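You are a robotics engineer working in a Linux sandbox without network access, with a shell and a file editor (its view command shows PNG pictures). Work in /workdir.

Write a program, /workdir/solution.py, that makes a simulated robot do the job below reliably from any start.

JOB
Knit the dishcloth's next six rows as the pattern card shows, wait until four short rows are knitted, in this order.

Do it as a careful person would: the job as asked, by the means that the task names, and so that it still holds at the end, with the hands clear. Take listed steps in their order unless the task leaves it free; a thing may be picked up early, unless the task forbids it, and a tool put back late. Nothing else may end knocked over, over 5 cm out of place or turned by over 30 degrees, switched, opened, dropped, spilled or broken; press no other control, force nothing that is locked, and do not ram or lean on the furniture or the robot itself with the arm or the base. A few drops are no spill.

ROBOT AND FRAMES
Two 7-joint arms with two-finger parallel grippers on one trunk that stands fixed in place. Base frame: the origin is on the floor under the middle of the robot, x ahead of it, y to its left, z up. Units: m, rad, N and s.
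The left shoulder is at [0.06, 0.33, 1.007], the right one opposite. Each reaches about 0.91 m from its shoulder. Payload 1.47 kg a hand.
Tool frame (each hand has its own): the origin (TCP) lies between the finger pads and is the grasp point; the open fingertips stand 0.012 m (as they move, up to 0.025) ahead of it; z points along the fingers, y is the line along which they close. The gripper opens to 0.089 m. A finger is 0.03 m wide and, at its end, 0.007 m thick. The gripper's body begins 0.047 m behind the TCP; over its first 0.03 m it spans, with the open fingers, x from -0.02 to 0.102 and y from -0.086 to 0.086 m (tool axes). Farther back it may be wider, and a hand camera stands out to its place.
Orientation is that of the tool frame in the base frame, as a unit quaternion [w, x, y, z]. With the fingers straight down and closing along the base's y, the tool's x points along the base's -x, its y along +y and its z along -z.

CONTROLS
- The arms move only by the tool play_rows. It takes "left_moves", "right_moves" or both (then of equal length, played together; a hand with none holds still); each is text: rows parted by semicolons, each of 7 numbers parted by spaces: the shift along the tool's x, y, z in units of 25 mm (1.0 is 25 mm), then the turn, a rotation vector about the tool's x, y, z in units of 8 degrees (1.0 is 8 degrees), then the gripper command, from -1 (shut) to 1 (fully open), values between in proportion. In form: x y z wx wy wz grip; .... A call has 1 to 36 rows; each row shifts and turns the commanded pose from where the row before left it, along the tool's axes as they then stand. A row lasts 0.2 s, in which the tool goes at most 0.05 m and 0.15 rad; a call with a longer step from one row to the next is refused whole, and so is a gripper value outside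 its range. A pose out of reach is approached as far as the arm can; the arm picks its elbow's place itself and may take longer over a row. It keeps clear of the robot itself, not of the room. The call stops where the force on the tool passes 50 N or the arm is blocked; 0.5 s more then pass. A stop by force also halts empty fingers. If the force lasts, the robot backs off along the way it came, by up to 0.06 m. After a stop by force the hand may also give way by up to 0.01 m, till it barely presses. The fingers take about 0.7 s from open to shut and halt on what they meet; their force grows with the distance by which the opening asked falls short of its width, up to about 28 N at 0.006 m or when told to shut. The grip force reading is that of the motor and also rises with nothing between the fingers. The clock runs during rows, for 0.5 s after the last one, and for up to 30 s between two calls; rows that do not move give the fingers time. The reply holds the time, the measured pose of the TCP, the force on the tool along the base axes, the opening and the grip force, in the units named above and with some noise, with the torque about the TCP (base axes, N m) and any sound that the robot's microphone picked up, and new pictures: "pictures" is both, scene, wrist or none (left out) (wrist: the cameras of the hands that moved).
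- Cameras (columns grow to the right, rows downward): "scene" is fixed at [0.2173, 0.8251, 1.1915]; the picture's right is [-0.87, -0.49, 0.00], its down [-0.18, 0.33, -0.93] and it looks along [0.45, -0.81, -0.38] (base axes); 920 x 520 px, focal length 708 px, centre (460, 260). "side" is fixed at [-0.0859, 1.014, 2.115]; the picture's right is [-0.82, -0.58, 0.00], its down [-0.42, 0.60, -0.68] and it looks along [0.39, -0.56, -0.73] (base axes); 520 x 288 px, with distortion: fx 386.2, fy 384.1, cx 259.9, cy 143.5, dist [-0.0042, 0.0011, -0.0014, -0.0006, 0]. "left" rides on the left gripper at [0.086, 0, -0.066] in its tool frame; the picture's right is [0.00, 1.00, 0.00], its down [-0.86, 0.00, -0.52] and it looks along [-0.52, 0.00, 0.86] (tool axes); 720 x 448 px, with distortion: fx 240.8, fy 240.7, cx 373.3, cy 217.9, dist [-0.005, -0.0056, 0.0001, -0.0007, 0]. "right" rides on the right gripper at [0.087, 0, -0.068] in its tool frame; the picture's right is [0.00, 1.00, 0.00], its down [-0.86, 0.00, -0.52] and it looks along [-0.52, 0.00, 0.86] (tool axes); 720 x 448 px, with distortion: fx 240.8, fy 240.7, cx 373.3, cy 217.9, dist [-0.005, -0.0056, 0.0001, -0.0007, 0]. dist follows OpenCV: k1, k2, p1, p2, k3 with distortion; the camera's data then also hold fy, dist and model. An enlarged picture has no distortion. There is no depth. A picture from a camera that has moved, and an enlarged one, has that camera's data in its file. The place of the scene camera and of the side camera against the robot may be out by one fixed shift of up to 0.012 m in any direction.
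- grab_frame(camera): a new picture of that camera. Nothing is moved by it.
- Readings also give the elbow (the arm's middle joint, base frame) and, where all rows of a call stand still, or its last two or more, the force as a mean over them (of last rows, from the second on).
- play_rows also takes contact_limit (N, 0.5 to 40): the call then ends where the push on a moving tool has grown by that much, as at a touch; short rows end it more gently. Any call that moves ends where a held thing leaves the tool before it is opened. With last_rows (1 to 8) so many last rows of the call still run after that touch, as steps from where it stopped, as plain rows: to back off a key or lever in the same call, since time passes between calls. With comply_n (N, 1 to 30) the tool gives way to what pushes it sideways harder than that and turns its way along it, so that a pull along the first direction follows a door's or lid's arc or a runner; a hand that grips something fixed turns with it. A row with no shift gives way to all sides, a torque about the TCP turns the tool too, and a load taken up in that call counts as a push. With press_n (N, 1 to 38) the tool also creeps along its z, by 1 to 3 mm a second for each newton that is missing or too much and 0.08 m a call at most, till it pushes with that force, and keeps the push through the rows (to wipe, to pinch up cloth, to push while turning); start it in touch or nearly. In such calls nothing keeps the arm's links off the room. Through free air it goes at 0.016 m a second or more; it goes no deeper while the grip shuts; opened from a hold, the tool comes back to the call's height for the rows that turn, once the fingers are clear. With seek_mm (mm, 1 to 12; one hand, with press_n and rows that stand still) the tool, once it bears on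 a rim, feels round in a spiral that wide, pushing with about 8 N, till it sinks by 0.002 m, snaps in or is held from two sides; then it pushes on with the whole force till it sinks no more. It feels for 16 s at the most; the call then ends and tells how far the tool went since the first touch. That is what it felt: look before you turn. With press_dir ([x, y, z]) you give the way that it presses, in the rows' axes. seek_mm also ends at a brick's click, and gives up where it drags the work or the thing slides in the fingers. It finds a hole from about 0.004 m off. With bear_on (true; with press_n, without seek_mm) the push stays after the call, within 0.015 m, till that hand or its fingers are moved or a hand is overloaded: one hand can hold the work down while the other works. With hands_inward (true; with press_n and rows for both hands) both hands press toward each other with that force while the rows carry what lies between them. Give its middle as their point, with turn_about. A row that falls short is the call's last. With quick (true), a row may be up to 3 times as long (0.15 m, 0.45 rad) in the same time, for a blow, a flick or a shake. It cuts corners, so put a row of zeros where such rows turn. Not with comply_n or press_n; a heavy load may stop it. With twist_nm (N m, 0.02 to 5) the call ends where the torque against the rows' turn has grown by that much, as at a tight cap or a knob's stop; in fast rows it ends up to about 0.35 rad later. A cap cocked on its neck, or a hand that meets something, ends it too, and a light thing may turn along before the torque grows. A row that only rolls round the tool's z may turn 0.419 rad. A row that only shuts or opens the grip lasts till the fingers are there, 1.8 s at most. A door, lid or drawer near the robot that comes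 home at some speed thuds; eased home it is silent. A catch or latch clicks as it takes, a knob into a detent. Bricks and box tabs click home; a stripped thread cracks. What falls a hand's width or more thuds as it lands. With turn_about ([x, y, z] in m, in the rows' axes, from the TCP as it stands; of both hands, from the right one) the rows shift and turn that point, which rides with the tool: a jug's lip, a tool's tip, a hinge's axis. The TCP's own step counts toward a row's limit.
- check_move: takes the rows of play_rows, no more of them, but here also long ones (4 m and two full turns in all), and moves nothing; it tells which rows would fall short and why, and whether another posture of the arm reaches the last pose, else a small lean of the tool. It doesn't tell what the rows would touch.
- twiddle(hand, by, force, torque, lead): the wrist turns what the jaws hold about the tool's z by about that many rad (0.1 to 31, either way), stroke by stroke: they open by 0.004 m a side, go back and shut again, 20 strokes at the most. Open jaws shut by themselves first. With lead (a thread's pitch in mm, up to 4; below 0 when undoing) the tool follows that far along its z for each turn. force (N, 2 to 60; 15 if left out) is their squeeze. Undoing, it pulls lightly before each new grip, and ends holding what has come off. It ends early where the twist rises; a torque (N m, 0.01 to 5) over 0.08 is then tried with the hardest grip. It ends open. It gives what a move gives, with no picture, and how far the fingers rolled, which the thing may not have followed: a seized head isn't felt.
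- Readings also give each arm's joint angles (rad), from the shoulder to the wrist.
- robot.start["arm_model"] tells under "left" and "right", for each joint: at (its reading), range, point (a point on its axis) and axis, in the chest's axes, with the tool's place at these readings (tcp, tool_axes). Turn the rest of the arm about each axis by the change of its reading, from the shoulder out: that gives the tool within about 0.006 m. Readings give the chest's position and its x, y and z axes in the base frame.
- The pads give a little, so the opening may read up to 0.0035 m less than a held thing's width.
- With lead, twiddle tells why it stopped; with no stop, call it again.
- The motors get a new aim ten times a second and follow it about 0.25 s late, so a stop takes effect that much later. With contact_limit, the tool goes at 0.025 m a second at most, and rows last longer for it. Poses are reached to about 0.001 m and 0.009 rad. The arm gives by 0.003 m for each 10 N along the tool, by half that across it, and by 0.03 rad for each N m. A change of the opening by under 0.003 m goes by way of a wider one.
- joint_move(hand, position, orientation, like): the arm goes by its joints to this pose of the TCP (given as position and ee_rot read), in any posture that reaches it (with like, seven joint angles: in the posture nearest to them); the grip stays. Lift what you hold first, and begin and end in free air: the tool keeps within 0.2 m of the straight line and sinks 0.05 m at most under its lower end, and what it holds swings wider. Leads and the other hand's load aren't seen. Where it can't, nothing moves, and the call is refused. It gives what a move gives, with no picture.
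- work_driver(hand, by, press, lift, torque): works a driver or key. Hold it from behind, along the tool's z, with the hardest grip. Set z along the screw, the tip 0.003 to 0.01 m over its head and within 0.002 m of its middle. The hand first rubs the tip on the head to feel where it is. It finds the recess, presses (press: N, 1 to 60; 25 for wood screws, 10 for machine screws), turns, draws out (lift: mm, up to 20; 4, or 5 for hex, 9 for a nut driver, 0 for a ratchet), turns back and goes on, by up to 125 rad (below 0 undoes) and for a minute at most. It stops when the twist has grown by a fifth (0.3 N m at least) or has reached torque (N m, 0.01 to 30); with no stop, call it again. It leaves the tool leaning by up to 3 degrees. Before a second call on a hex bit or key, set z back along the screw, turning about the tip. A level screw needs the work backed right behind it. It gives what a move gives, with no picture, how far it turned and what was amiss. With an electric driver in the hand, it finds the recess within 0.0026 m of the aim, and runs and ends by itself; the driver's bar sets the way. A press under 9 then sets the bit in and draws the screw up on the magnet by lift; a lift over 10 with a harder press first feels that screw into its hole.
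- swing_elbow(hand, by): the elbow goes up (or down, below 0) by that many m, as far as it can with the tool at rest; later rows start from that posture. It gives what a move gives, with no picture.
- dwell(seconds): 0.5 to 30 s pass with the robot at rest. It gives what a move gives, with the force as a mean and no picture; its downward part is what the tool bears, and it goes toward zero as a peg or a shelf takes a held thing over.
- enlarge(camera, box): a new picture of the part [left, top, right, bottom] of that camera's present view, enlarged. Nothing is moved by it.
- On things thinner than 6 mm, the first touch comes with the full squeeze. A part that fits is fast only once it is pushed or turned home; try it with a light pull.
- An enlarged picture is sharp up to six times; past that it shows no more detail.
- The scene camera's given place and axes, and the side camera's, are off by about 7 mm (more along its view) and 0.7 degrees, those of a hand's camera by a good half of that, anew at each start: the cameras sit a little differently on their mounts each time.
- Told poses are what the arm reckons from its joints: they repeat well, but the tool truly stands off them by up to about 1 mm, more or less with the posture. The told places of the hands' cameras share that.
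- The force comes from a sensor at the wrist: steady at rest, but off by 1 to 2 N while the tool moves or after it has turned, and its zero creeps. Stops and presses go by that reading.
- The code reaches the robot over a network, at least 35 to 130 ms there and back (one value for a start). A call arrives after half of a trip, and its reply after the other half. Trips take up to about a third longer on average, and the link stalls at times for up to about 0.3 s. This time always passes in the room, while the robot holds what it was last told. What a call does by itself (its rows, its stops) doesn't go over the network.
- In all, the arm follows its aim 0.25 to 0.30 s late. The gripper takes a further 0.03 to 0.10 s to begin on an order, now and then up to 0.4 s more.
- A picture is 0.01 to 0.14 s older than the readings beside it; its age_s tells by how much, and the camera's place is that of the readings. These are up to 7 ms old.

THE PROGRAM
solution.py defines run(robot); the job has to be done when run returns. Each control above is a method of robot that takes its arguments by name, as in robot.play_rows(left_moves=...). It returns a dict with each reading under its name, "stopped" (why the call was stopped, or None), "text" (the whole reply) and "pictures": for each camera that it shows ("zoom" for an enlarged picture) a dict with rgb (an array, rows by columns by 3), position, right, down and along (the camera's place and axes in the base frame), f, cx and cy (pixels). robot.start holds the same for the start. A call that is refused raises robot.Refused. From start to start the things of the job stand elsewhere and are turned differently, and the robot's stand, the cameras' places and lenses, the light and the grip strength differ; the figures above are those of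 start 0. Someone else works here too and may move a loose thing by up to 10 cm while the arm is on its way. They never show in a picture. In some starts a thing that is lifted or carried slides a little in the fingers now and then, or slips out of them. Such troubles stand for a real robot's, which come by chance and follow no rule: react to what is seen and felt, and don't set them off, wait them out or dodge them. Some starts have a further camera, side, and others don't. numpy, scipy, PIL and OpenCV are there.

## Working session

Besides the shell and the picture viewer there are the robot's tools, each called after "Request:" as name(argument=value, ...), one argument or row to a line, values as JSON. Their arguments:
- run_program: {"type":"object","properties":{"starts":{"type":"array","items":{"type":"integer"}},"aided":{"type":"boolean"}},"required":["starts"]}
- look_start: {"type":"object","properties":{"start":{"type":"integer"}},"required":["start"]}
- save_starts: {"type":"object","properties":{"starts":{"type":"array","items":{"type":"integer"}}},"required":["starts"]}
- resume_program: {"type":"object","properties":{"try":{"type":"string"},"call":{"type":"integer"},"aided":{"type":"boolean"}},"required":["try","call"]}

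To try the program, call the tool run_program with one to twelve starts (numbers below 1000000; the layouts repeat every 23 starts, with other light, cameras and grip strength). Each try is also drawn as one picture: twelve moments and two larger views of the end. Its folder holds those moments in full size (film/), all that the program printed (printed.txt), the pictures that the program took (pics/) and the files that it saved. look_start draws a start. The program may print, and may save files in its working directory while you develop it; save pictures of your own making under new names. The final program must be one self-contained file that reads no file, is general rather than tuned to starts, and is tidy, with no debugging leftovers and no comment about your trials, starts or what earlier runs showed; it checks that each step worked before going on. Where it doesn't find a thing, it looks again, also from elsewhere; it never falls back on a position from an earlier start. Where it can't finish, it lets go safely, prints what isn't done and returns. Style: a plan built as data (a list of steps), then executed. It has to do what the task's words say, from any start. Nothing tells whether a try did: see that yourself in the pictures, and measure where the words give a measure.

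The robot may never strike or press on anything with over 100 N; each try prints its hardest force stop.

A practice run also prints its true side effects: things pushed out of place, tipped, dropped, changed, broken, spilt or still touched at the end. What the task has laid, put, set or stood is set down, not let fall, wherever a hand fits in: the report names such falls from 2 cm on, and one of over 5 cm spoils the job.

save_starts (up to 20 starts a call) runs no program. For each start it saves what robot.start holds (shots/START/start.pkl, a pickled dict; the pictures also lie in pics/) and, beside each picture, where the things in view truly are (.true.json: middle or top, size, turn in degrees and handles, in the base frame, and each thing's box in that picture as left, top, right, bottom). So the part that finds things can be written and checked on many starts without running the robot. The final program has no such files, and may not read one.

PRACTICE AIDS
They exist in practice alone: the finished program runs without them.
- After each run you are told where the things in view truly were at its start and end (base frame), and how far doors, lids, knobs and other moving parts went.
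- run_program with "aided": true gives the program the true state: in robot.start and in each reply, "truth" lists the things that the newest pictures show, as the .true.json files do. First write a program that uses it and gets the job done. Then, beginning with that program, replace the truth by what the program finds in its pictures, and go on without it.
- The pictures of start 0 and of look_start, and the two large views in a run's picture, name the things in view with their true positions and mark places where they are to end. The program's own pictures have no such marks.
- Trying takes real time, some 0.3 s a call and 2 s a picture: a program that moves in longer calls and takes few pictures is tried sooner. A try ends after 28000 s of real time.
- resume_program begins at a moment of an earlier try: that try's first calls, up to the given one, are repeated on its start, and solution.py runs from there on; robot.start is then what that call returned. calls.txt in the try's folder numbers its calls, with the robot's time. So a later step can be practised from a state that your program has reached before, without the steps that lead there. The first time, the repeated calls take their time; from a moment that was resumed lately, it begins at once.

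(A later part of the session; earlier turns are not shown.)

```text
truly, parts that move: fourteenth left needle slides from 0 (shut) to 70 (open) mm: 69.5 at the start, 22.2 to 69.5 on the way, 22.2 at the end; thirteenth left needle slides from 0 (shut) to 70 (open) mm: 69.5 at the start, 22.2 to 69.5 on the way, 22.3 at the end; stitch dial turns from 0 (shut) to 240 (open) degrees: 120 at the start, 120 to 120 on the way, 120 at the end; twelfth left needle slides from 0 (shut) to 70 (open) mm: 69.5 at the start, 22.3 to 69.5 on the way, 22.3 at the end; eleventh left needle slides from 0 (shut) to 70 (open) mm: 69.5 at the start, 22.3 to 69.5 on the way, 22.4 at the end; tenth left needle slides from 0 (shut) to 70 (open) mm: 69.5 at the start, 22.3 to 69.5 on the way, 22.4 at the end; ninth left needle slides from 0 (shut) to 70 (open) mm: 69.5 at the start, 22.3 to 69.5 on the way, 22.3 at the end; carriage handle turns from 0 (shut) to 80 (open) degrees: 0 at the start, 0 to 0 on the way, 0 at the end
Rows 30 to 35 are knitted.

start 302: the program ran to its end; ended at 294 s after 147 calls; force stops 0; side effects: none; picture: runs/038_start302/film.png
truly, at the start (base frame, m): knitting machine middle [0.625, -0.05, 0.736], turned -90.0 degrees; stitch dial middle [0.601, 0.226, 0.834], turned to 120.0 degrees (shut 0.0, open 240.0); carriage handle middle [0.637, 0.226, 0.861], turned to 0.0 degrees (shut 0.0, open 80.0); carriage middle [0.594, 0.226, 0.813], slid to -0.276 (shut -0.44, open 0.44); fourteenth left needle middle [0.586, 0.038, 0.795], slid to 0.0695 (shut 0.0, open 0.07); right hold lever middle [0.637, 0.147, 0.805], slid to 0.0 (shut 0.0, open 0.013); thirteenth left needle middle [0.586, 0.031, 0.795], slid to 0.0695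 (shut 0.0, open 0.07); twelfth left needle middle [0.586, 0.025, 0.795], slid to 0.0695 (shut 0.0, open 0.07); eleventh left needle middle [0.586, 0.018, 0.795], slid to 0.0695 (shut 0.0, open 0.07); tenth left needle middle [0.586, 0.012, 0.795], slid to 0.0695 (shut 0.0, open 0.07); right slip lever middle [0.663, 0.127, 0.816], slid to 0.0 (shut 0.0, open 0.013); ninth left needle middle [0.586, 0.005, 0.795], slid to 0.0695 (shut 0.0, open 0.07); eighth left needle middle [0.586, -0.001, 0.795], slid to 0.0695 (shut 0.0, open 0.07); seventh left needle middle [0.586, -0.008, 0.795], slid to 0.0695 (shut 0.0, open 0.07); twenty-seventh left needle middle [0.656, 0.122, 0.795], slid to 0.0 (shut 0.0, open 0.07); sixth left needle middle [0.586, -0.014, 0.795], slid to 0.0695 (shut 0.0, open 0.07)
truly, at the end (base frame, m): knitting machine middle [0.625, -0.05, 0.736], turned -90.0 degrees; stitch dial middle [0.601, 0.227, 0.834], turned to 120.0 degrees (shut 0.0, open 240.0); carriage middle [0.594, 0.227, 0.813], slid to -0.277 (shut -0.44, open 0.44); carriage handle middle [0.637, 0.227, 0.861], turned to 0.0 degrees (shut 0.0, open 80.0); left hold lever middle [0.637, 0.305, 0.805], slid to 0.0 (shut 0.0, open 0.013); left slip lever middle [0.663, 0.325, 0.816], slid to 0.0 (shut 0.0, open 0.013); fifty-fourth right needle middle [0.655, -0.398, 0.795], slid to 0.0 (shut 0.0, open 0.07); fifty-fifth right needle middle [0.655, -0.404, 0.795], slid to 0.0 (shut 0.0, open 0.07); fifty-third right needle middle [0.655, -0.391, 0.795], slid to 0.0 (shut 0.0, open 0.07); fifty-sixth right needle middle [0.655, -0.411, 0.795], slid to 0.0 (shut 0.0, open 0.07); fifty-second right needle middle [0.655, -0.385, 0.795], slid to 0.0 (shut 0.0, open 0.07); fifty-seventh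 right needle middle [0.655, -0.417, 0.795], slid to 0.0 (shut 0.0, open 0.07); sixty-fourth left needle middle [0.656, 0.363, 0.795], slid to 0.0 (shut 0.0, open 0.07); fifty-first right needle middle [0.655, -0.378, 0.795], slid to 0.0 (shut 0.0, open 0.07); fifty-eighth right needle middle [0.655, -0.424, 0.795], slid to 0.0 (shut 0.0, open 0.07); sixty-fifth left needle middle [0.656, 0.369, 0.795], slid to 0.0 (shut 0.0, open 0.07)
truly, parts that move: stitch dial turns from 0 (shut) to 240 (open) degrees: 120 at the start, 120 to 120 on the way, 120 at the end; carriage handle turns from 0 (shut) to 80 (open) degrees: 0 at the start, 0 to 0 on the way, 0 at the end; carriage slides from -440 (shut) to 440 (open) mm: -276 at the start, -277.7 to 230.5 on the way, -277 at the end; fourteenth left needle slides from 0 (shut) to 70 (open) mm: 69.5 at the start, 22.2 to 69.5 on the way, 22.2 at the end; right hold lever slides from 0 (shut) to 13 (open) mm: 0 at the start, 0 to 13 on the way, -0 at the end; thirteenth left needle slides from 0 (shut) to 70 (open) mm: 69.5 at the start, 22.3 to 69.5 on the way, 22.3 at the end; twelfth left needle slides from 0 (shut) to 70 (open) mm: 69.5 at the start, 22.3 to 69.5 on the way, 22.3 at the end; eleventh left needle slides from 0 (shut) to 70 (open) mm: 69.5 at the start, 22.3 to 69.5 on the way, 22.4 at the end
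Rows 30 to 35 are knitted.

start 303: the program ran to its end; ended at 297 s after 146 calls; force stops 0; side effects: none; picture: runs/038_start303/film.png
truly, at the start (base frame, m): knitting machine middle [0.575, -0.1, 0.736], turned -90.0 degrees; stitch dial middle [0.551, 0.176, 0.834], turned to 120.0 degrees (shut 0.0, open 240.0); carriage handle middle [0.587, 0.176, 0.861], turned to 0.0 degrees (shut 0.0, open 80.0); carriage middle [0.544, 0.176, 0.813], slid to -0.276 (shut -0.44, open 0.44); right hold lever middle [0.587, 0.097, 0.805], slid to 0.0 (shut 0.0, open 0.013); fourteenth left needle middle [0.536, -0.012, 0.795], slid to 0.0695 (shut 0.0, open 0.07); right slip lever middle [0.613, 0.077, 0.816], slid to 0.0 (shut 0.0, open 0.013); thirteenth left needle middle [0.536, -0.019, 0.795], slid to 0.0695 (shut 0.0, open 0.07); twenty-fifth right needle middle [0.606, -0.259, 0.795], slid to 0.0 (shut 0.0, open 0.07); twenty-fourth right needle middle [0.606, -0.253, 0.795], slid to 0.0 (shut 0.0, open 0.07); twenty-sixth right needle middle [0.606, -0.266, 0.795], slid to 0.0 (shut 0.0, open 0.07); twenty-third right needle middle [0.606, -0.246, 0.795], slid to 0.0 (shut 0.0, open 0.07); twenty-seventh right needle middle [0.606, -0.272, 0.795], slid to 0.0 (shut 0.0, open 0.07); twenty-second right needle middle [0.606, -0.24, 0.795], slid to 0.0 (shut 0.0, open 0.07); twenty-eighth right needle middle [0.606, -0.279, 0.795], slid to 0.0 (shut 0.0, open 0.07); twenty-first right needle middle [0.606, -0.233, 0.795], slid to 0.0 (shut 0.0, open 0.07)
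truly, at the end (base frame, m): knitting machine middle [0.575, -0.1, 0.736], turned -90.0 degrees; stitch dial middle [0.551, 0.177, 0.834], turned to 120.0 degrees (shut 0.0, open 240.0); carriage middle [0.544, 0.177, 0.813], slid to -0.2772 (shut -0.44, open 0.44); carriage handle middle [0.587, 0.177, 0.861], turned to 0.0 degrees (shut 0.0, open 80.0); left hold lever middle [0.587, 0.256, 0.805], slid to 0.0 (shut 0.0, open 0.013); left slip lever middle [0.613, 0.276, 0.816], slid to 0.0 (shut 0.0, open 0.013); fifty-fourth right needle middle [0.605, -0.448, 0.795], slid to 0.0 (shut 0.0, open 0.07); fifty-fifth right needle middle [0.605, -0.454, 0.795], slid to 0.0 (shut 0.0, open 0.07); fifty-third right needle middle [0.605, -0.441, 0.795], slid to 0.0 (shut 0.0, open 0.07); fifty-sixth right needle middle [0.605, -0.461, 0.795], slid to 0.0 (shut 0.0, open 0.07); fifty-second right needle middle [0.605, -0.435, 0.795], slid to 0.0 (shut 0.0, open 0.07); fifty-seventh right needle middle [0.605, -0.467, 0.795], slid to 0.0 (shut 0.0, open 0.07); fifty-first right needle middle [0.605, -0.428, 0.795], slid to 0.0 (shut 0.0, open 0.07); fifty-eighth right needle middle [0.605, -0.474, 0.795], slid to 0.0 (shut 0.0, open 0.07); fiftieth right needle middle [0.605, -0.422, 0.795], slid to 0.0 (shut 0.0, open 0.07); fifty-ninth right needle middle [0.605, -0.48, 0.795], slid to 0.0 (shut 0.0, open 0.07)
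truly, parts that move: stitch dial turns from 0 (shut) to 240 (open) degrees: 120 at the start, 120 to 120 on the way, 120 at the end; carriage handle turns from 0 (shut) to 80 (open) degrees: 0 at the start, 0 to 0 on the way, 0 at the end; carriage slides from -440 (shut) to 440 (open) mm: -276 at the start, -277.2 to 230.6 on the way, -277.2 at the end; right hold lever slides from 0 (shut) to 13 (open) mm: 0 at the start, 0 to 13 on the way, -0 at the end; fourteenth left needle slides from 0 (shut) to 70 (open) mm: 69.5 at the start, 22.3 to 69.5 on the way, 22.3 at the end; right slip lever slides from 0 (shut) to 13 (open) mm: 0 at the start, 0 to 0 on the way, 0 at the end; thirteenth left needle slides from 0 (shut) to 70 (open) mm: 69.5 at the start, 22.3 to 69.5 on the way, 22.4 at the end; twenty-fifth right needle slides from 0 (shut) to 70 (open) mm: 0 at the start, 0 to 0 on the way, 0 at the end
Rows 30 to 35 are knitted.

start 304: the program ran to its end; ended at 302 s after 146 calls; force stops 0; side effects: none; picture: runs/038_start304/film.png
truly, at the start (base frame, m): knitting machine middle [0.575, 0.05, 0.736], turned -90.0 degrees; carriage handle middle [0.587, 0.326, 0.861], turned to 0.0 degrees (shut 0.0, open 80.0); fourteenth left needle middle [0.536, 0.138, 0.795], slid to 0.0695 (shut 0.0, open 0.07); stitch dial middle [0.551, 0.326, 0.834], turned to 120.0 degrees (shut 0.0, open 240.0); thirteenth left needle middle [0.536, 0.131, 0.795], slid to 0.0695 (shut 0.0, open 0.07); twelfth left needle middle [0.536, 0.125, 0.795], slid to 0.0695 (shut 0.0, open 0.07); eleventh left needle middle [0.536, 0.118, 0.795], slid to 0.0695 (shut 0.0, open 0.07); tenth left needle middle [0.536, 0.112, 0.795], slid to 0.0695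 (shut 0.0, open 0.07); ninth left needle middle [0.536, 0.105, 0.795], slid to 0.0695 (shut 0.0, open 0.07); right hold lever middle [0.587, 0.247, 0.805], slid to 0.0 (shut 0.0, open 0.013); eighth left needle middle [0.536, 0.099, 0.795], slid to 0.0695 (shut 0.0, open 0.07); right slip lever middle [0.613, 0.227, 0.816], slid to 0.0 (shut 0.0, open 0.013); seventh left needle middle [0.536, 0.092, 0.795], slid to 0.0695 (shut 0.0, open 0.07); carriage middle [0.544, 0.326, 0.813], slid to -0.276 (shut -0.44, open 0.44); sixth left needle middle [0.536, 0.086, 0.795], slid to 0.0695 (shut 0.0, open 0.07); fifteenth left needle middle [0.583, 0.144, 0.795], slid to 0.0225 (shut 0.0, open 0.07)
truly, at the end (base frame, m): knitting machine middle [0.575, 0.05, 0.736], turned -90.0 degrees; stitch dial middle [0.551, 0.327, 0.834], turned to 120.0 degrees (shut 0.0, open 240.0); carriage middle [0.544, 0.327, 0.813], slid to -0.2766 (shut -0.44, open 0.44); carriage handle middle [0.587, 0.326, 0.861], turned to 0.0 degrees (shut 0.0, open 80.0); left hold lever middle [0.587, 0.405, 0.805], slid to 0.0 (shut 0.0, open 0.013); left slip lever middle [0.613, 0.425, 0.816], slid to 0.0 (shut 0.0, open 0.013); fifty-fourth right needle middle [0.606, -0.298, 0.795], slid to 0.0 (shut 0.0, open 0.07); fifty-fifth right needle middle [0.606, -0.304, 0.795], slid to 0.0 (shut 0.0, open 0.07); fifty-third right needle middle [0.606, -0.291, 0.795], slid to 0.0 (shut 0.0, open 0.07); fifty-sixth right needle middle [0.606, -0.311, 0.795], slid to 0.0 (shut 0.0, open 0.07); fifty-second right needle middle [0.606, -0.285, 0.795], slid to 0.0 (shut 0.0, open 0.07); sixty-first left needle middle [0.606, 0.443, 0.795], slid to 0.0 (shut 0.0, open 0.07); sixtieth left needle middle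 [0.606, 0.437, 0.795], slid to 0.0 (shut 0.0, open 0.07); sixty-second left needle middle [0.606, 0.45, 0.795], slid to 0.0 (shut 0.0, open 0.07); fifty-seventh right needle middle [0.606, -0.317, 0.795], slid to 0.0 (shut 0.0, open 0.07); fifty-ninth left needle middle [0.606, 0.43, 0.795], slid to 0.0 (shut 0.0, open 0.07)
truly, parts that move: carriage handle turns from 0 (shut) to 80 (open) degrees: 0 at the start, 0 to 0 on the way, 0 at the end; fourteenth left needle slides from 0 (shut) to 70 (open) mm: 69.5 at the start, 22.2 to 69.5 on the way, 22.3 at the end; stitch dial turns from 0 (shut) to 240 (open) degrees: 120 at the start, 120 to 120 on the way, 120 at the end; thirteenth left needle slides from 0 (shut) to 70 (open) mm: 69.5 at the start, 22.3 to 69.5 on the way, 22.4 at the end; twelfth left needle slides from 0 (shut) to 70 (open) mm: 69.5 at the start, 22.3 to 69.5 on the way, 22.3 at the end; eleventh left needle slides from 0 (shut) to 70 (open) mm: 69.5 at the start, 22.2 to 69.5 on the way, 22.4 at the end; tenth left needle slides from 0 (shut) to 70 (open) mm: 69.5 at the start, 22.3 to 69.5 on the way, 22.3 at the end; ninth left needle slides from 0 (shut) to 70 (open) mm: 69.5 at the start, 22.3 to 69.5 on the way, 22.3 at the end
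Rows 30 to 35 are knitted.

start 305: the program ran to its end; ended at 289 s after 146 calls; force stops 0; side effects: none; picture: runs/038_start305/film.png
truly, at the start (base frame, m): knitting machine middle [0.625, -0.05, 0.736], turned -90.0 degrees; first left needle middle [0.586, -0.047, 0.795], slid to 0.0695 (shut 0.0, open 0.07); second left needle middle [0.586, -0.04, 0.795], slid to 0.0695 (shut 0.0, open 0.07); third left needle middle [0.586, -0.034, 0.795], slid to 0.0695 (shut 0.0, open 0.07); fourth left needle middle [0.586, -0.027, 0.795], slid to 0.0695 (shut 0.0, open 0.07); twenty-second right needle middle [0.656, -0.19, 0.795], slid to 0.0 (shut 0.0, open 0.07); twenty-first right needle middle [0.656, -0.183, 0.795], slid to 0.0 (shut 0.0, open 0.07); twenty-third right needle middle [0.656, -0.196, 0.795], slid to 0.0 (shut 0.0, open 0.07); twentieth right needle middle [0.656, -0.177, 0.795], slid to 0.0 (shut 0.0, open 0.07); twenty-fourth right needle middle [0.656, -0.203, 0.795], slid to 0.0 (shut 0.0, open 0.07); nineteenth right needle middle [0.656, -0.17, 0.795], slid to 0.0 (shut 0.0, open 0.07); twenty-fifth right needle middle [0.656, -0.209, 0.795], slid to 0.0 (shut 0.0, open 0.07); eighteenth right needle middle [0.656, -0.164, 0.795], slid to 0.0 (shut 0.0, open 0.07); fifth left needle middle [0.586, -0.021, 0.795], slid to 0.0695 (shut 0.0, open 0.07); twenty-sixth right needle middle [0.656, -0.216, 0.795], slid to 0.0 (shut 0.0, open 0.07); seventeenth right needle middle [0.656, -0.157, 0.795], slid to 0.0 (shut 0.0, open 0.07)
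truly, at the end (base frame, m): knitting machine middle [0.625, -0.05, 0.736], turned -90.0 degrees; stitch dial middle [0.601, 0.227, 0.834], turned to 120.0 degrees (shut 0.0, open 240.0); carriage middle [0.594, 0.227, 0.813], slid to -0.2775 (shut -0.44, open 0.44); carriage handle middle [0.637, 0.227, 0.861], turned to 0.0 degrees (shut 0.0, open 80.0); left hold lever middle [0.637, 0.306, 0.805], slid to 0.0 (shut 0.0, open 0.013); left slip lever middle [0.663, 0.326, 0.816], slid to 0.0 (shut 0.0, open 0.013); fifty-fourth right needle middle [0.655, -0.398, 0.795], slid to 0.0 (shut 0.0, open 0.07); fifty-fifth right needle middle [0.655, -0.404, 0.795], slid to 0.0 (shut 0.0, open 0.07); fifty-third right needle middle [0.655, -0.391, 0.795], slid to 0.0 (shut 0.0, open 0.07); fifty-sixth right needle middle [0.655, -0.411, 0.795], slid to 0.0 (shut 0.0, open 0.07); fifty-second right needle middle [0.655, -0.385, 0.795], slid to 0.0 (shut 0.0, open 0.07); fifty-seventh right needle middle [0.655, -0.417, 0.795], slid to 0.0 (shut 0.0, open 0.07); fifty-first right needle middle [0.655, -0.378, 0.795], slid to 0.0 (shut 0.0, open 0.07); fifty-eighth right needle middle [0.655, -0.424, 0.795], slid to 0.0 (shut 0.0, open 0.07); sixty-first left needle middle [0.656, 0.343, 0.795], slid to 0.0 (shut 0.0, open 0.07); sixtieth left needle middle [0.656, 0.337, 0.795], slid to 0.0 (shut 0.0, open 0.07)
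truly, parts that move: first left needle slides from 0 (shut) to 70 (open) mm: 69.5 at the start, 22.3 to 69.5 on the way, 69.5 at the end; second left needle slides from 0 (shut) to 70 (open) mm: 69.5 at the start, 22.3 to 69.5 on the way, 69.5 at the end; third left needle slides from 0 (shut) to 70 (open) mm: 69.5 at the start, 22.4 to 69.5 on the way, 69.5 at the end; fourth left needle slides from 0 (shut) to 70 (open) mm: 69.5 at the start, 22.3 to 69.5 on the way, 69.5 at the end; twenty-second right needle slides from 0 (shut) to 70 (open) mm: 0 at the start, 0 to 0 on the way, 0 at the end; twenty-first right needle slides from 0 (shut) to 70 (open) mm: 0 at the start, 0 to 0 on the way, 0 at the end; twenty-third right needle slides from 0 (shut) to 70 (open) mm: 0 at the start, 0 to 0 on the way, 0 at the end; twentieth right needle slides from 0 (shut) to 70 (open) mm: 0 at the start, 0 to 0 on the way, 0 at the end
Rows 30 to 35 are knitted.

start 306: the program ran to its end; ended at 293 s after 147 calls; force stops 0; side effects: none; picture: runs/038_start306/film.png
truly, at the start (base frame, m): knitting machine middle [0.625, 0.05, 0.736], turned -90.0 degrees; stitch dial middle [0.601, 0.326, 0.834], turned to 120.0 degrees (shut 0.0, open 240.0); carriage handle middle [0.637, 0.326, 0.861], turned to 0.0 degrees (shut 0.0, open 80.0); carriage middle [0.594, 0.326, 0.813], slid to -0.276 (shut -0.44, open 0.44); right hold lever middle [0.637, 0.247, 0.805], slid to 0.0 (shut 0.0, open 0.013); left hold lever middle [0.637, 0.404, 0.805], slid to 0.0 (shut 0.0, open 0.013); right slip lever middle [0.663, 0.227, 0.816], slid to 0.0 (shut 0.0, open 0.013); left slip lever middle [0.663, 0.424, 0.816], slid to 0.0 (shut 0.0, open 0.013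); fourteenth left needle middle [0.586, 0.138, 0.795], slid to 0.0695 (shut 0.0, open 0.07); twenty-fifth left needle middle [0.656, 0.209, 0.795], slid to 0.0 (shut 0.0, open 0.07); thirteenth left needle middle [0.586, 0.131, 0.795], slid to 0.0695 (shut 0.0, open 0.07); twelfth left needle middle [0.586, 0.125, 0.795], slid to 0.0695 (shut 0.0, open 0.07); eleventh left needle middle [0.586, 0.118, 0.795], slid to 0.0695 (shut 0.0, open 0.07); tenth left needle middle [0.586, 0.112, 0.795], slid to 0.0695 (shut 0.0, open 0.07); ninth left needle middle [0.586, 0.105, 0.795], slid to 0.0695 (shut 0.0, open 0.07); thirty-second right needle middle [0.656, -0.155, 0.795], slid to 0.0 (shut 0.0, open 0.07)
truly, at the end (base frame, m): knitting machine middle [0.625, 0.05, 0.736], turned -90.0 degrees; stitch dial middle [0.601, 0.328, 0.834], turned to 120.0 degrees (shut 0.0, open 240.0); carriage middle [0.594, 0.328, 0.813], slid to -0.2777 (shut -0.44, open 0.44); carriage handle middle [0.637, 0.327, 0.861], turned to 0.0 degrees (shut 0.0, open 80.0); left hold lever middle [0.637, 0.406, 0.805], slid to 0.0 (shut 0.0, open 0.013); fifty-fourth right needle middle [0.655, -0.298, 0.795], slid to 0.0 (shut 0.0, open 0.07); fifty-fifth right needle middle [0.655, -0.304, 0.795], slid to 0.0 (shut 0.0, open 0.07); fifty-third right needle middle [0.655, -0.291, 0.795], slid to 0.0 (shut 0.0, open 0.07); fifty-sixth right needle middle [0.655, -0.311, 0.795], slid to 0.0 (shut 0.0, open 0.07); fifty-second right needle middle [0.656, -0.285, 0.795], slid to 0.0 (shut 0.0, open 0.07); fifty-seventh right needle middle [0.655, -0.317, 0.795], slid to 0.0 (shut 0.0, open 0.07); fifty-first right needle middle [0.656, -0.278, 0.795], slid to 0.0 (shut 0.0, open 0.07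); fifty-eighth right needle middle [0.655, -0.324, 0.795], slid to 0.0 (shut 0.0, open 0.07); fiftieth right needle middle [0.656, -0.272, 0.795], slid to 0.0 (shut 0.0, open 0.07); fifty-ninth right needle middle [0.655, -0.33, 0.795], slid to 0.0 (shut 0.0, open 0.07); forty-ninth right needle middle [0.656, -0.265, 0.795], slid to 0.0 (shut 0.0, open 0.07)
truly, parts that move: stitch dial turns from 0 (shut) to 240 (open) degrees: 120 at the start, 120 to 120 on the way, 120 at the end; carriage handle turns from 0 (shut) to 80 (open) degrees: 0 at the start, 0 to 0 on the way, 0 at the end; carriage slides from -440 (shut) to 440 (open) mm: -276 at the start, -277.7 to 229.6 on the way, -277.7 at the end; right hold lever slides from 0 (shut) to 13 (open) mm: 0 at the start, 0 to 13 on the way, -0 at the end; left hold lever slides from 0 (shut) to 13 (open) mm: 0 at the start, 0 to 0 on the way, 0 at the end; right slip lever slides from 0 (shut) to 13 (open) mm: 0 at the start, 0 to 0 on the way, 0 at the end; left slip lever slides from 0 (shut) to 13 (open) mm: 0 at the start, 0 to 0 on the way, 0 at the end; fourteenth left needle slides from 0 (shut) to 70 (open) mm: 69.5 at the start, 22.3 to 69.5 on the way, 22.3 at the end
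Rows 30 to 35 are knitted.

start 307: the program ran to its end; ended at 298 s after 147 calls; force stops 0; side effects: none; picture: runs/038_start307/film.png
truly, at the start (base frame, m): knitting machine middle [0.675, -0.05, 0.736], turned -90.0 degrees; stitch dial middle [0.651, 0.226, 0.834], turned to 120.0 degrees (shut 0.0, open 240.0); fourteenth left needle middle [0.636, 0.038, 0.795], slid to 0.0695 (shut 0.0, open 0.07); thirteenth left needle middle [0.636, 0.031, 0.795], slid to 0.0695 (shut 0.0, open 0.07); twelfth left needle middle [0.636, 0.025, 0.795], slid to 0.0695 (shut 0.0, open 0.07); carriage middle [0.644, 0.226, 0.813], slid to -0.276 (shut -0.44, open 0.44); carriage handle middle [0.687, 0.226, 0.861], turned to 0.0 degrees (shut 0.0, open 80.0); eleventh left needle middle [0.636, 0.018, 0.795], slid to 0.0695 (shut 0.0, open 0.07); tenth left needle middle [0.636, 0.012, 0.795], slid to 0.0695 (shut 0.0, open 0.07); ninth left needle middle [0.636, 0.005, 0.795], slid to 0.0695 (shut 0.0, open 0.07); eighth left needle middle [0.636, -0.001, 0.795], slid to 0.0695 (shut 0.0, open 0.07); seventh left needle middle [0.636, -0.008, 0.795], slid to 0.0695 (shut 0.0, open 0.07); sixth left needle middle [0.636, -0.014, 0.795], slid to 0.0695 (shut 0.0, open 0.07); fifth left needle middle [0.636, -0.021, 0.795], slid to 0.0695 (shut 0.0, open 0.07); right hold lever middle [0.687, 0.147, 0.805], slid to 0.0 (shut 0.0, open 0.013); fourth left needle middle [0.636, -0.027, 0.795], slid to 0.0695 (shut 0.0, open 0.07)
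truly, at the end (base frame, m): knitting machine middle [0.675, -0.05, 0.736], turned -90.0 degrees; stitch dial middle [0.651, 0.229, 0.834], turned to 120.0 degrees (shut 0.0, open 240.0); carriage middle [0.644, 0.229, 0.813], slid to -0.2793 (shut -0.44, open 0.44); carriage handle middle [0.687, 0.229, 0.861], turned to 0.0 degrees (shut 0.0, open 80.0); left hold lever middle [0.687, 0.308, 0.805], slid to 0.0 (shut 0.0, open 0.013); fifty-fourth right needle middle [0.705, -0.398, 0.795], slid to 0.0 (shut 0.0, open 0.07); fifty-third right needle middle [0.705, -0.391, 0.795], slid to 0.0 (shut 0.0, open 0.07); fifty-fifth right needle middle [0.705, -0.404, 0.795], slid to 0.0 (shut 0.0, open 0.07); fifty-second right needle middle [0.705, -0.385, 0.795], slid to 0.0 (shut 0.0, open 0.07); fifty-sixth right needle middle [0.705, -0.411, 0.795], slid to 0.0 (shut 0.0, open 0.07); fifty-first right needle middle [0.705, -0.378, 0.795], slid to 0.0 (shut 0.0, open 0.07); fifty-seventh right needle middle [0.705, -0.417, 0.795], slid to 0.0 (shut 0.0, open 0.07); fiftieth right needle middle [0.705, -0.372, 0.795], slid to 0.0 (shut 0.0, open 0.07); fifty-eighth right needle middle [0.705, -0.424, 0.795], slid to 0.0 (shut 0.0, open 0.07); forty-ninth right needle middle [0.705, -0.365, 0.795], slid to 0.0 (shut 0.0, open 0.07); fifty-ninth right needle middle [0.705, -0.43, 0.795], slid to 0.0 (shut 0.0, open 0.07)
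truly, parts that move: stitch dial turns from 0 (shut) to 240 (open) degrees: 120 at the start, 120 to 120 on the way, 120 at the end; fourteenth left needle slides from 0 (shut) to 70 (open) mm: 69.5 at the start, 22.3 to 69.5 on the way, 22.3 at the end; thirteenth left needle slides from 0 (shut) to 70 (open) mm: 69.5 at the start, 22.3 to 69.5 on the way, 22.4 at the end; twelfth left needle slides from 0 (shut) to 70 (open) mm: 69.5 at the start, 22.3 to 69.5 on the way, 22.3 at the end; carriage slides from -440 (shut) to 440 (open) mm: -276 at the start, -279.4 to 227.8 on the way, -279.3 at the end; carriage handle turns from 0 (shut) to 80 (open) degrees: 0 at the start, 0 to 0 on the way, 0 at the end; eleventh left needle slides from 0 (shut) to 70 (open) mm: 69.5 at the start, 22.3 to 69.5 on the way, 22.3 at the end; tenth left needle slides from 0 (shut) to 70 (open) mm: 69.5 at the start, 22.3 to 69.5 on the way, 22.4 at the end
Rows 30 to 35 are knitted.

start 308: the program ran to its end; ended at 298 s after 147 calls; force stops 0; side effects: none; picture: runs/038_start308/film.png
truly, at the start (base frame, m): knitting machine middle [0.625, -0.05, 0.736], turned -90.0 degrees; stitch dial middle [0.601, 0.226, 0.834], turned to 120.0 degrees (shut 0.0, open 240.0); carriage handle middle [0.637, 0.226, 0.861], turned to 0.0 degrees (shut 0.0, open 80.0); fourteenth left needle middle [0.586, 0.038, 0.795], slid to 0.0695 (shut 0.0, open 0.07); carriage middle [0.594, 0.226, 0.813], slid to -0.276 (shut -0.44, open 0.44); thirteenth left needle middle [0.586, 0.031, 0.795], slid to 0.0695 (shut 0.0, open 0.07); twelfth left needle middle [0.586, 0.025, 0.795], slid to 0.0695 (shut 0.0, open 0.07); eleventh left needle middle [0.586,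 0.018, 0.795], slid to 0.0695 (shut 0.0, open 0.07); tenth left needle middle [0.586, 0.012, 0.795], slid to 0.0695 (shut 0.0, open 0.07); ninth left needle middle [0.586, 0.005, 0.795], slid to 0.0695 (shut 0.0, open 0.07); right hold lever middle [0.637, 0.147, 0.805], slid to 0.0 (shut 0.0, open 0.013); eighth left needle middle [0.586, -0.001, 0.795], slid to 0.0695 (shut 0.0, open 0.07); seventh left needle middle [0.586, -0.008, 0.795], slid to 0.0695 (shut 0.0, open 0.07); sixth left needle middle [0.586, -0.014, 0.795], slid to 0.0695 (shut 0.0, open 0.07); right slip lever middle [0.663, 0.127, 0.816], slid to 0.0 (shut 0.0, open 0.013); fifth left needle middle [0.586, -0.021, 0.795], slid to 0.0695 (shut 0.0, open 0.07)
truly, at the end (base frame, m): knitting machine middle [0.625, -0.05, 0.736], turned -90.0 degrees; stitch dial middle [0.601, 0.227, 0.834], turned to 120.0 degrees (shut 0.0, open 240.0); carriage middle [0.594, 0.227, 0.813], slid to -0.2771 (shut -0.44, open 0.44); carriage handle middle [0.637, 0.227, 0.861], turned to 0.0 degrees (shut 0.0, open 80.0); left hold lever middle [0.637, 0.306, 0.805], slid to 0.0 (shut 0.0, open 0.013); left slip lever middle [0.663, 0.326, 0.816], slid to 0.0 (shut 0.0, open 0.013); sixty-first left needle middle [0.656, 0.343, 0.795], slid to 0.0 (shut 0.0, open 0.07); sixty-second left needle middle [0.656, 0.35, 0.795], slid to 0.0 (shut 0.0, open 0.07); sixty-third left needle middle [0.656, 0.356, 0.795], slid to 0.0 (shut 0.0, open 0.07); fifty-fourth right needle middle [0.655, -0.398, 0.795], slid to 0.0 (shut 0.0, open 0.07); sixty-fourth left needle middle [0.656, 0.363, 0.795], slid to 0.0 (shut 0.0, open 0.07); fifty-fifth right needle middle [0.655, -0.404, 0.795], slid to 0.0 (shut 0.0, open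 0.07); fifty-third right needle middle [0.655, -0.391, 0.795], slid to 0.0 (shut 0.0, open 0.07); fifty-sixth right needle middle [0.655, -0.411, 0.795], slid to 0.0 (shut 0.0, open 0.07); fifty-second right needle middle [0.655, -0.385, 0.795], slid to 0.0 (shut 0.0, open 0.07); fifty-seventh right needle middle [0.655, -0.417, 0.795], slid to 0.0 (shut 0.0, open 0.07)
truly, parts that move: stitch dial turns from 0 (shut) to 240 (open) degrees: 120 at the start, 120 to 120 on the way, 120 at the end; carriage handle turns from 0 (shut) to 80 (open) degrees: 0 at the start, 0 to 0 on the way, 0 at the end; fourteenth left needle slides from 0 (shut) to 70 (open) mm: 69.5 at the start, 22.3 to 69.5 on the way, 22.3 at the end; carriage slides from -440 (shut) to 440 (open) mm: -276 at the start, -277.8 to 229.8 on the way, -277.1 at the end; thirteenth left needle slides from 0 (shut) to 70 (open) mm: 69.5 at the start, 22.2 to 69.5 on the way, 22.3 at the end; twelfth left needle slides from 0 (shut) to 70 (open) mm: 69.5 at the start, 22.3 to 69.5 on the way, 22.3 at the end; eleventh left needle slides from 0 (shut) to 70 (open) mm: 69.5 at the start, 22.3 to 69.5 on the way, 22.4 at the end; tenth left needle slides from 0 (shut) to 70 (open) mm: 69.5 at the start, 22.3 to 69.5 on the way, 22.4 at the end
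Rows 30 to 35 are knitted.

start 309: the program ran to its end; ended at 296 s after 147 calls; force stops 0; side effects: none; picture: runs/038_start309/film.png
truly, at the start (base frame, m): knitting machine middle [0.675, 0.05, 0.736], turned -90.0 degrees; stitch dial middle [0.651, 0.326, 0.834], turned to 120.0 degrees (shut 0.0, open 240.0); carriage middle [0.644, 0.326, 0.813], slid to -0.276 (shut -0.44, open 0.44); carriage handle middle [0.687, 0.326, 0.861], turned to 0.0 degrees (shut 0.0, open 80.0); fourteenth left needle middle [0.636, 0.138, 0.795], slid to 0.0695 (shut 0.0, open 0.07); thirteenth left needle middle [0.636, 0.131, 0.795], slid to 0.0695 (shut 0.0, open 0.07); twelfth left needle middle [0.636, 0.125, 0.795], slid to 0.0695 (shut 0.0, open 0.07); right hold lever middle [0.687, 0.247, 0.805], slid to 0.0 (shut 0.0, open 0.013); eleventh left needle middle [0.636, 0.118, 0.795], slid to 0.0695 (shut 0.0, open 0.07); tenth left needle middle [0.636, 0.112, 0.795], slid to 0.0695 (shut 0.0, open 0.07); ninth left needle middle [0.636, 0.105, 0.795], slid to 0.0695 (shut 0.0, open 0.07); eighth left needle middle [0.636, 0.099, 0.795], slid to 0.0695 (shut 0.0, open 0.07); right slip lever middle [0.713, 0.227, 0.816], slid to 0.0 (shut 0.0, open 0.013); seventh left needle middle [0.636, 0.092, 0.795], slid to 0.0695 (shut 0.0, open 0.07); sixth left needle middle [0.636, 0.086, 0.795], slid to 0.0695 (shut 0.0, open 0.07); twenty-eighth left needle middle [0.706, 0.229, 0.795], slid to 0.0 (shut 0.0, open 0.07)
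truly, at the end (base frame, m): knitting machine middle [0.675, 0.05, 0.736], turned -90.0 degrees; stitch dial middle [0.651, 0.328, 0.834], turned to 120.0 degrees (shut 0.0, open 240.0); carriage middle [0.644, 0.328, 0.813], slid to -0.2784 (shut -0.44, open 0.44); carriage handle middle [0.687, 0.328, 0.861], turned to 0.0 degrees (shut 0.0, open 80.0); left hold lever middle [0.687, 0.407, 0.805], slid to 0.0 (shut 0.0, open 0.013); left slip lever middle [0.713, 0.427, 0.816], slid to 0.0 (shut 0.0, open 0.013); fifty-fourth right needle middle [0.705, -0.298, 0.795], slid to 0.0 (shut 0.0, open 0.07); fifty-fifth right needle middle [0.705, -0.304, 0.795], slid to 0.0 (shut 0.0, open 0.07); fifty-third right needle middle [0.705, -0.291, 0.795], slid to 0.0 (shut 0.0, open 0.07); fifty-sixth right needle middle [0.705, -0.311, 0.795], slid to 0.0 (shut 0.0, open 0.07); fifty-second right needle middle [0.706, -0.285, 0.795], slid to 0.0 (shut 0.0, open 0.07); fifty-seventh right needle middle [0.705, -0.317, 0.795], slid to 0.0 (shut 0.0, open 0.07); fifty-first right needle middle [0.706, -0.278, 0.795], slid to 0.0 (shut 0.0, open 0.07); fifty-eighth right needle middle [0.705, -0.324, 0.795], slid to 0.0 (shut 0.0, open 0.07); fiftieth right needle middle [0.706, -0.272, 0.795], slid to 0.0 (shut 0.0, open 0.07); fifty-ninth right needle middle [0.705, -0.33, 0.795], slid to 0.0 (shut 0.0, open 0.07)
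truly, parts that move: stitch dial turns from 0 (shut) to 240 (open) degrees: 120 at the start, 120 to 120 on the way, 120 at the end; carriage slides from -440 (shut) to 440 (open) mm: -276 at the start, -278.4 to 230.1 on the way, -278.4 at the end; carriage handle turns from 0 (shut) to 80 (open) degrees: 0 at the start, 0 to 0 on the way, 0 at the end; fourteenth left needle slides from 0 (shut) to 70 (open) mm: 69.5 at the start, 22.3 to 69.5 on the way, 22.3 at the end; thirteenth left needle slides from 0 (shut) to 70 (open) mm: 69.5 at the start, 22.2 to 69.5 on the way, 22.3 at the end; twelfth left needle slides from 0 (shut) to 70 (open) mm: 69.5 at the start, 22.2 to 69.5 on the way, 22.3 at the end; right hold lever slides from 0 (shut) to 13 (open) mm: 0 at the start, 0 to 13 on the way, -0 at the end; eleventh left needle slides from 0 (shut) to 70 (open) mm: 69.5 at the start, 22.3 to 69.5 on the way, 22.4 at the end
Rows 30 to 35 are knitted.

start 310: the program ran to its end; ended at 305 s after 147 calls; force stops 0; side effects: none; picture: runs/038_start310/film.png
truly, at the start (base frame, m): knitting machine middle [0.625, -0.05, 0.736], turned -90.0 degrees; thirty-fourth right needle middle [0.656, -0.268, 0.795], slid to 0.0 (shut 0.0, open 0.07); thirty-third right needle middle [0.656, -0.261, 0.795], slid to 0.0 (shut 0.0, open 0.07); thirty-fifth right needle middle [0.656, -0.274, 0.795], slid to 0.0 (shut 0.0, open 0.07); thirty-second right needle middle [0.656, -0.255, 0.795], slid to 0.0 (shut 0.0, open 0.07); thirty-sixth right needle middle [0.656, -0.281, 0.795], slid to 0.0 (shut 0.0, open 0.07); thirty-first right needle middle [0.656, -0.248, 0.795], slid to 0.0 (shut 0.0, open 0.07); thirty-seventh right needle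 middle [0.656, -0.287, 0.795], slid to 0.0 (shut 0.0, open 0.07); thirtieth right needle middle [0.656, -0.242, 0.795], slid to 0.0 (shut 0.0, open 0.07); thirty-eighth right needle middle [0.655, -0.294, 0.795], slid to 0.0 (shut 0.0, open 0.07); twenty-ninth right needle middle [0.656, -0.235, 0.795], slid to 0.0 (shut 0.0, open 0.07); thirty-ninth right needle middle [0.655, -0.3, 0.795], slid to 0.0 (shut 0.0, open 0.07); twenty-eighth right needle middle [0.656, -0.229, 0.795], slid to 0.0 (shut 0.0, open 0.07); fortieth right needle middle [0.655, -0.307, 0.795], slid to 0.0 (shut 0.0, open 0.07); twenty-seventh right needle middle [0.656, -0.222, 0.795], slid to 0.0 (shut 0.0, open 0.07); forty-first right needle middle [0.655, -0.313, 0.795], slid to 0.0 (shut 0.0, open 0.07)
truly, at the end (base frame, m): knitting machine middle [0.625, -0.05, 0.736], turned -90.0 degrees; stitch dial middle [0.601, 0.226, 0.834], turned to 120.0 degrees (shut 0.0, open 240.0); carriage middle [0.594, 0.226, 0.813], slid to -0.2764 (shut -0.44, open 0.44); carriage handle middle [0.637, 0.226, 0.861], turned to 0.0 degrees (shut 0.0, open 80.0); left hold lever middle [0.637, 0.305, 0.805], slid to 0.0 (shut 0.0, open 0.013); left slip lever middle [0.663, 0.325, 0.816], slid to 0.0 (shut 0.0, open 0.013); fifty-fourth right needle middle [0.655, -0.398, 0.795], slid to 0.0 (shut 0.0, open 0.07); fifty-fifth right needle middle [0.655, -0.404, 0.795], slid to 0.0 (shut 0.0, open 0.07); fifty-third right needle middle [0.655, -0.391, 0.795], slid to 0.0 (shut 0.0, open 0.07); fifty-sixth right needle middle [0.655, -0.411, 0.795], slid to 0.0 (shut 0.0, open 0.07); fifty-second right needle middle [0.655, -0.385, 0.795], slid to 0.0 (shut 0.0, open 0.07); fifty-seventh right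 needle middle [0.655, -0.417, 0.795], slid to 0.0 (shut 0.0, open 0.07); fifty-first right needle middle [0.655, -0.378, 0.795], slid to 0.0 (shut 0.0, open 0.07); fifty-eighth right needle middle [0.655, -0.424, 0.795], slid to 0.0 (shut 0.0, open 0.07); fiftieth right needle middle [0.655, -0.372, 0.795], slid to 0.0 (shut 0.0, open 0.07); fifty-ninth right needle middle [0.655, -0.43, 0.795], slid to 0.0 (shut 0.0, open 0.07)
truly, parts that move: thirty-fourth right needle slides from 0 (shut) to 70 (open) mm: 0 at the start, 0 to 0 on the way, 0 at the end; thirty-third right needle slides from 0 (shut) to 70 (open) mm: 0 at the start, 0 to 0 on the way, 0 at the end; thirty-fifth right needle slides from 0 (shut) to 70 (open) mm: 0 at the start, 0 to 0 on the way, 0 at the end; thirty-second right needle slides from 0 (shut) to 70 (open) mm: 0 at the start, 0 to 0 on the way, 0 at the end; thirty-sixth right needle slides from 0 (shut) to 70 (open) mm: 0 at the start, 0 to 0 on the way, 0 at the end; thirty-first right needle slides from 0 (shut) to 70 (open) mm: 0 at the start, 0 to 0 on the way, 0 at the end; thirty-seventh right needle slides from 0 (shut) to 70 (open) mm: 0 at the start, 0 to 0 on the way, 0 at the end; thirtieth right needle slides from 0 (shut) to 70 (open) mm: 0 at the start, 0 to 0 on the way, 0 at the end
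Rows 30 to 35 are knitted.
```

```bash
cd /workdir && ls runs/038_start300 runs/038_start300/film runs/038_start300/pics | head -120; cat runs/038_start300/printed.txt; sed -n 1,160p runs/038_start300/calls.txt | cut -c1-150 | awk '{print substr($0,1,90)}' | head -60
```

```text
runs/038_start300:
calls.txt
film
film.png
pics
printed.txt
solution.py

runs/038_start300/film:
00_0s.png
01_18s.png
02_36s.png
03_59s.png
04_78s.png
05_96s.png
06_117s.png
07_140s.png
08_173s.png
09_212s.png
10_250s.png
11_290s.png

runs/038_start300/pics:
000_left.json
000_left.png
000_right.json
000_right.png
000_scene.json
000_scene.png
000_side.json
000_side.png
003_left.json
003_left.png
004_right.json
004_right.png
005_scene.json
005_scene.png
011_zoom.json
011_zoom.png
013_zoom.json
013_zoom.png
016_zoom.json
016_zoom.png
018_zoom.json
018_zoom.png
020_zoom.json
020_zoom.png
021_zoom.json
021_zoom.png
031_zoom.json
031_zoom.png
043_zoom.json
043_zoom.png
059_zoom.json
059_zoom.png
060_zoom.json
060_zoom.png
061_zoom.json
061_zoom.png
078_zoom.json
078_zoom.png
080_zoom.json
080_zoom.png
081_zoom.json
081_zoom.png
093_zoom.json
093_zoom.png
101_zoom.json
101_zoom.png
115_zoom.json
115_zoom.png
116_zoom.json
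116_zoom.png
117_zoom.json
117_zoom.png
133_zoom.json
133_zoom.png
134_zoom.json
134_zoom.png
135_zoom.json
135_zoom.png
143_zoom.json
143_zoom.png
157_zoom.json
157_zoom.png
158_zoom.json
158_zoom.png
159_zoom.json
159_zoom.png
174_zoom.json
174_zoom.png
175_zoom.json
175_zoom.png
176_zoom.json
176_zoom.png
Something was heard to fall.
Rows 30 to 35 are knitted.
1 2.2 s play_rows
2 4.0 s play_rows
3 4.0 s grab_frame
4 4.1 s grab_frame
5 4.2 s grab_frame
6 7.0 s play_rows
7 8.8 s play_rows
8 10.2 s joint_move
9 12.0 s play_rows
10 12.1 s enlarge
11 14.6 s play_rows
12 14.6 s enlarge
13 17.5 s play_rows
14 17.6 s enlarge
15 20.3 s play_rows
16 20.4 s enlarge
17 21.7 s play_rows
18 21.8 s enlarge
19 21.9 s enlarge
20 23.9 s play_rows
21 26.7 s play_rows
22 29.1 s play_rows
23 32.3 s play_rows
24 34.1 s play_rows
25 35.9 s play_rows
26 35.9 s enlarge
27 39.9 s play_rows
28 41.9 s play_rows
29 44.9 s play_rows
30 50.5 s play_rows
31 52.3 s play_rows
32 53.7 s play_rows
33 55.5 s play_rows
34 58.7 s play_rows
35 58.7 s enlarge
36 62.8 s play_rows
37 64.4 s play_rows
38 65.3 s joint_move
39 66.9 s play_rows
40 69.5 s play_rows
41 71.8 s play_rows
42 77.8 s play_rows
43 79.4 s play_rows
44 82.0 s play_rows
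45 83.0 s joint_move
46 84.8 s play_rows
47 84.9 s enlarge
48 85.0 s enlarge
49 85.1 s enlarge
50 89.1 s play_rows
51 90.7 s play_rows
52 92.2 s joint_move
53 93.8 s play_rows
54 96.3 s play_rows
55 98.5 s play_rows
56 104.5 s play_rows
57 106.1 s play_rows
58 110.9 s play_rows
59 114.1 s play_rows
60 114.9 s joint_move
```

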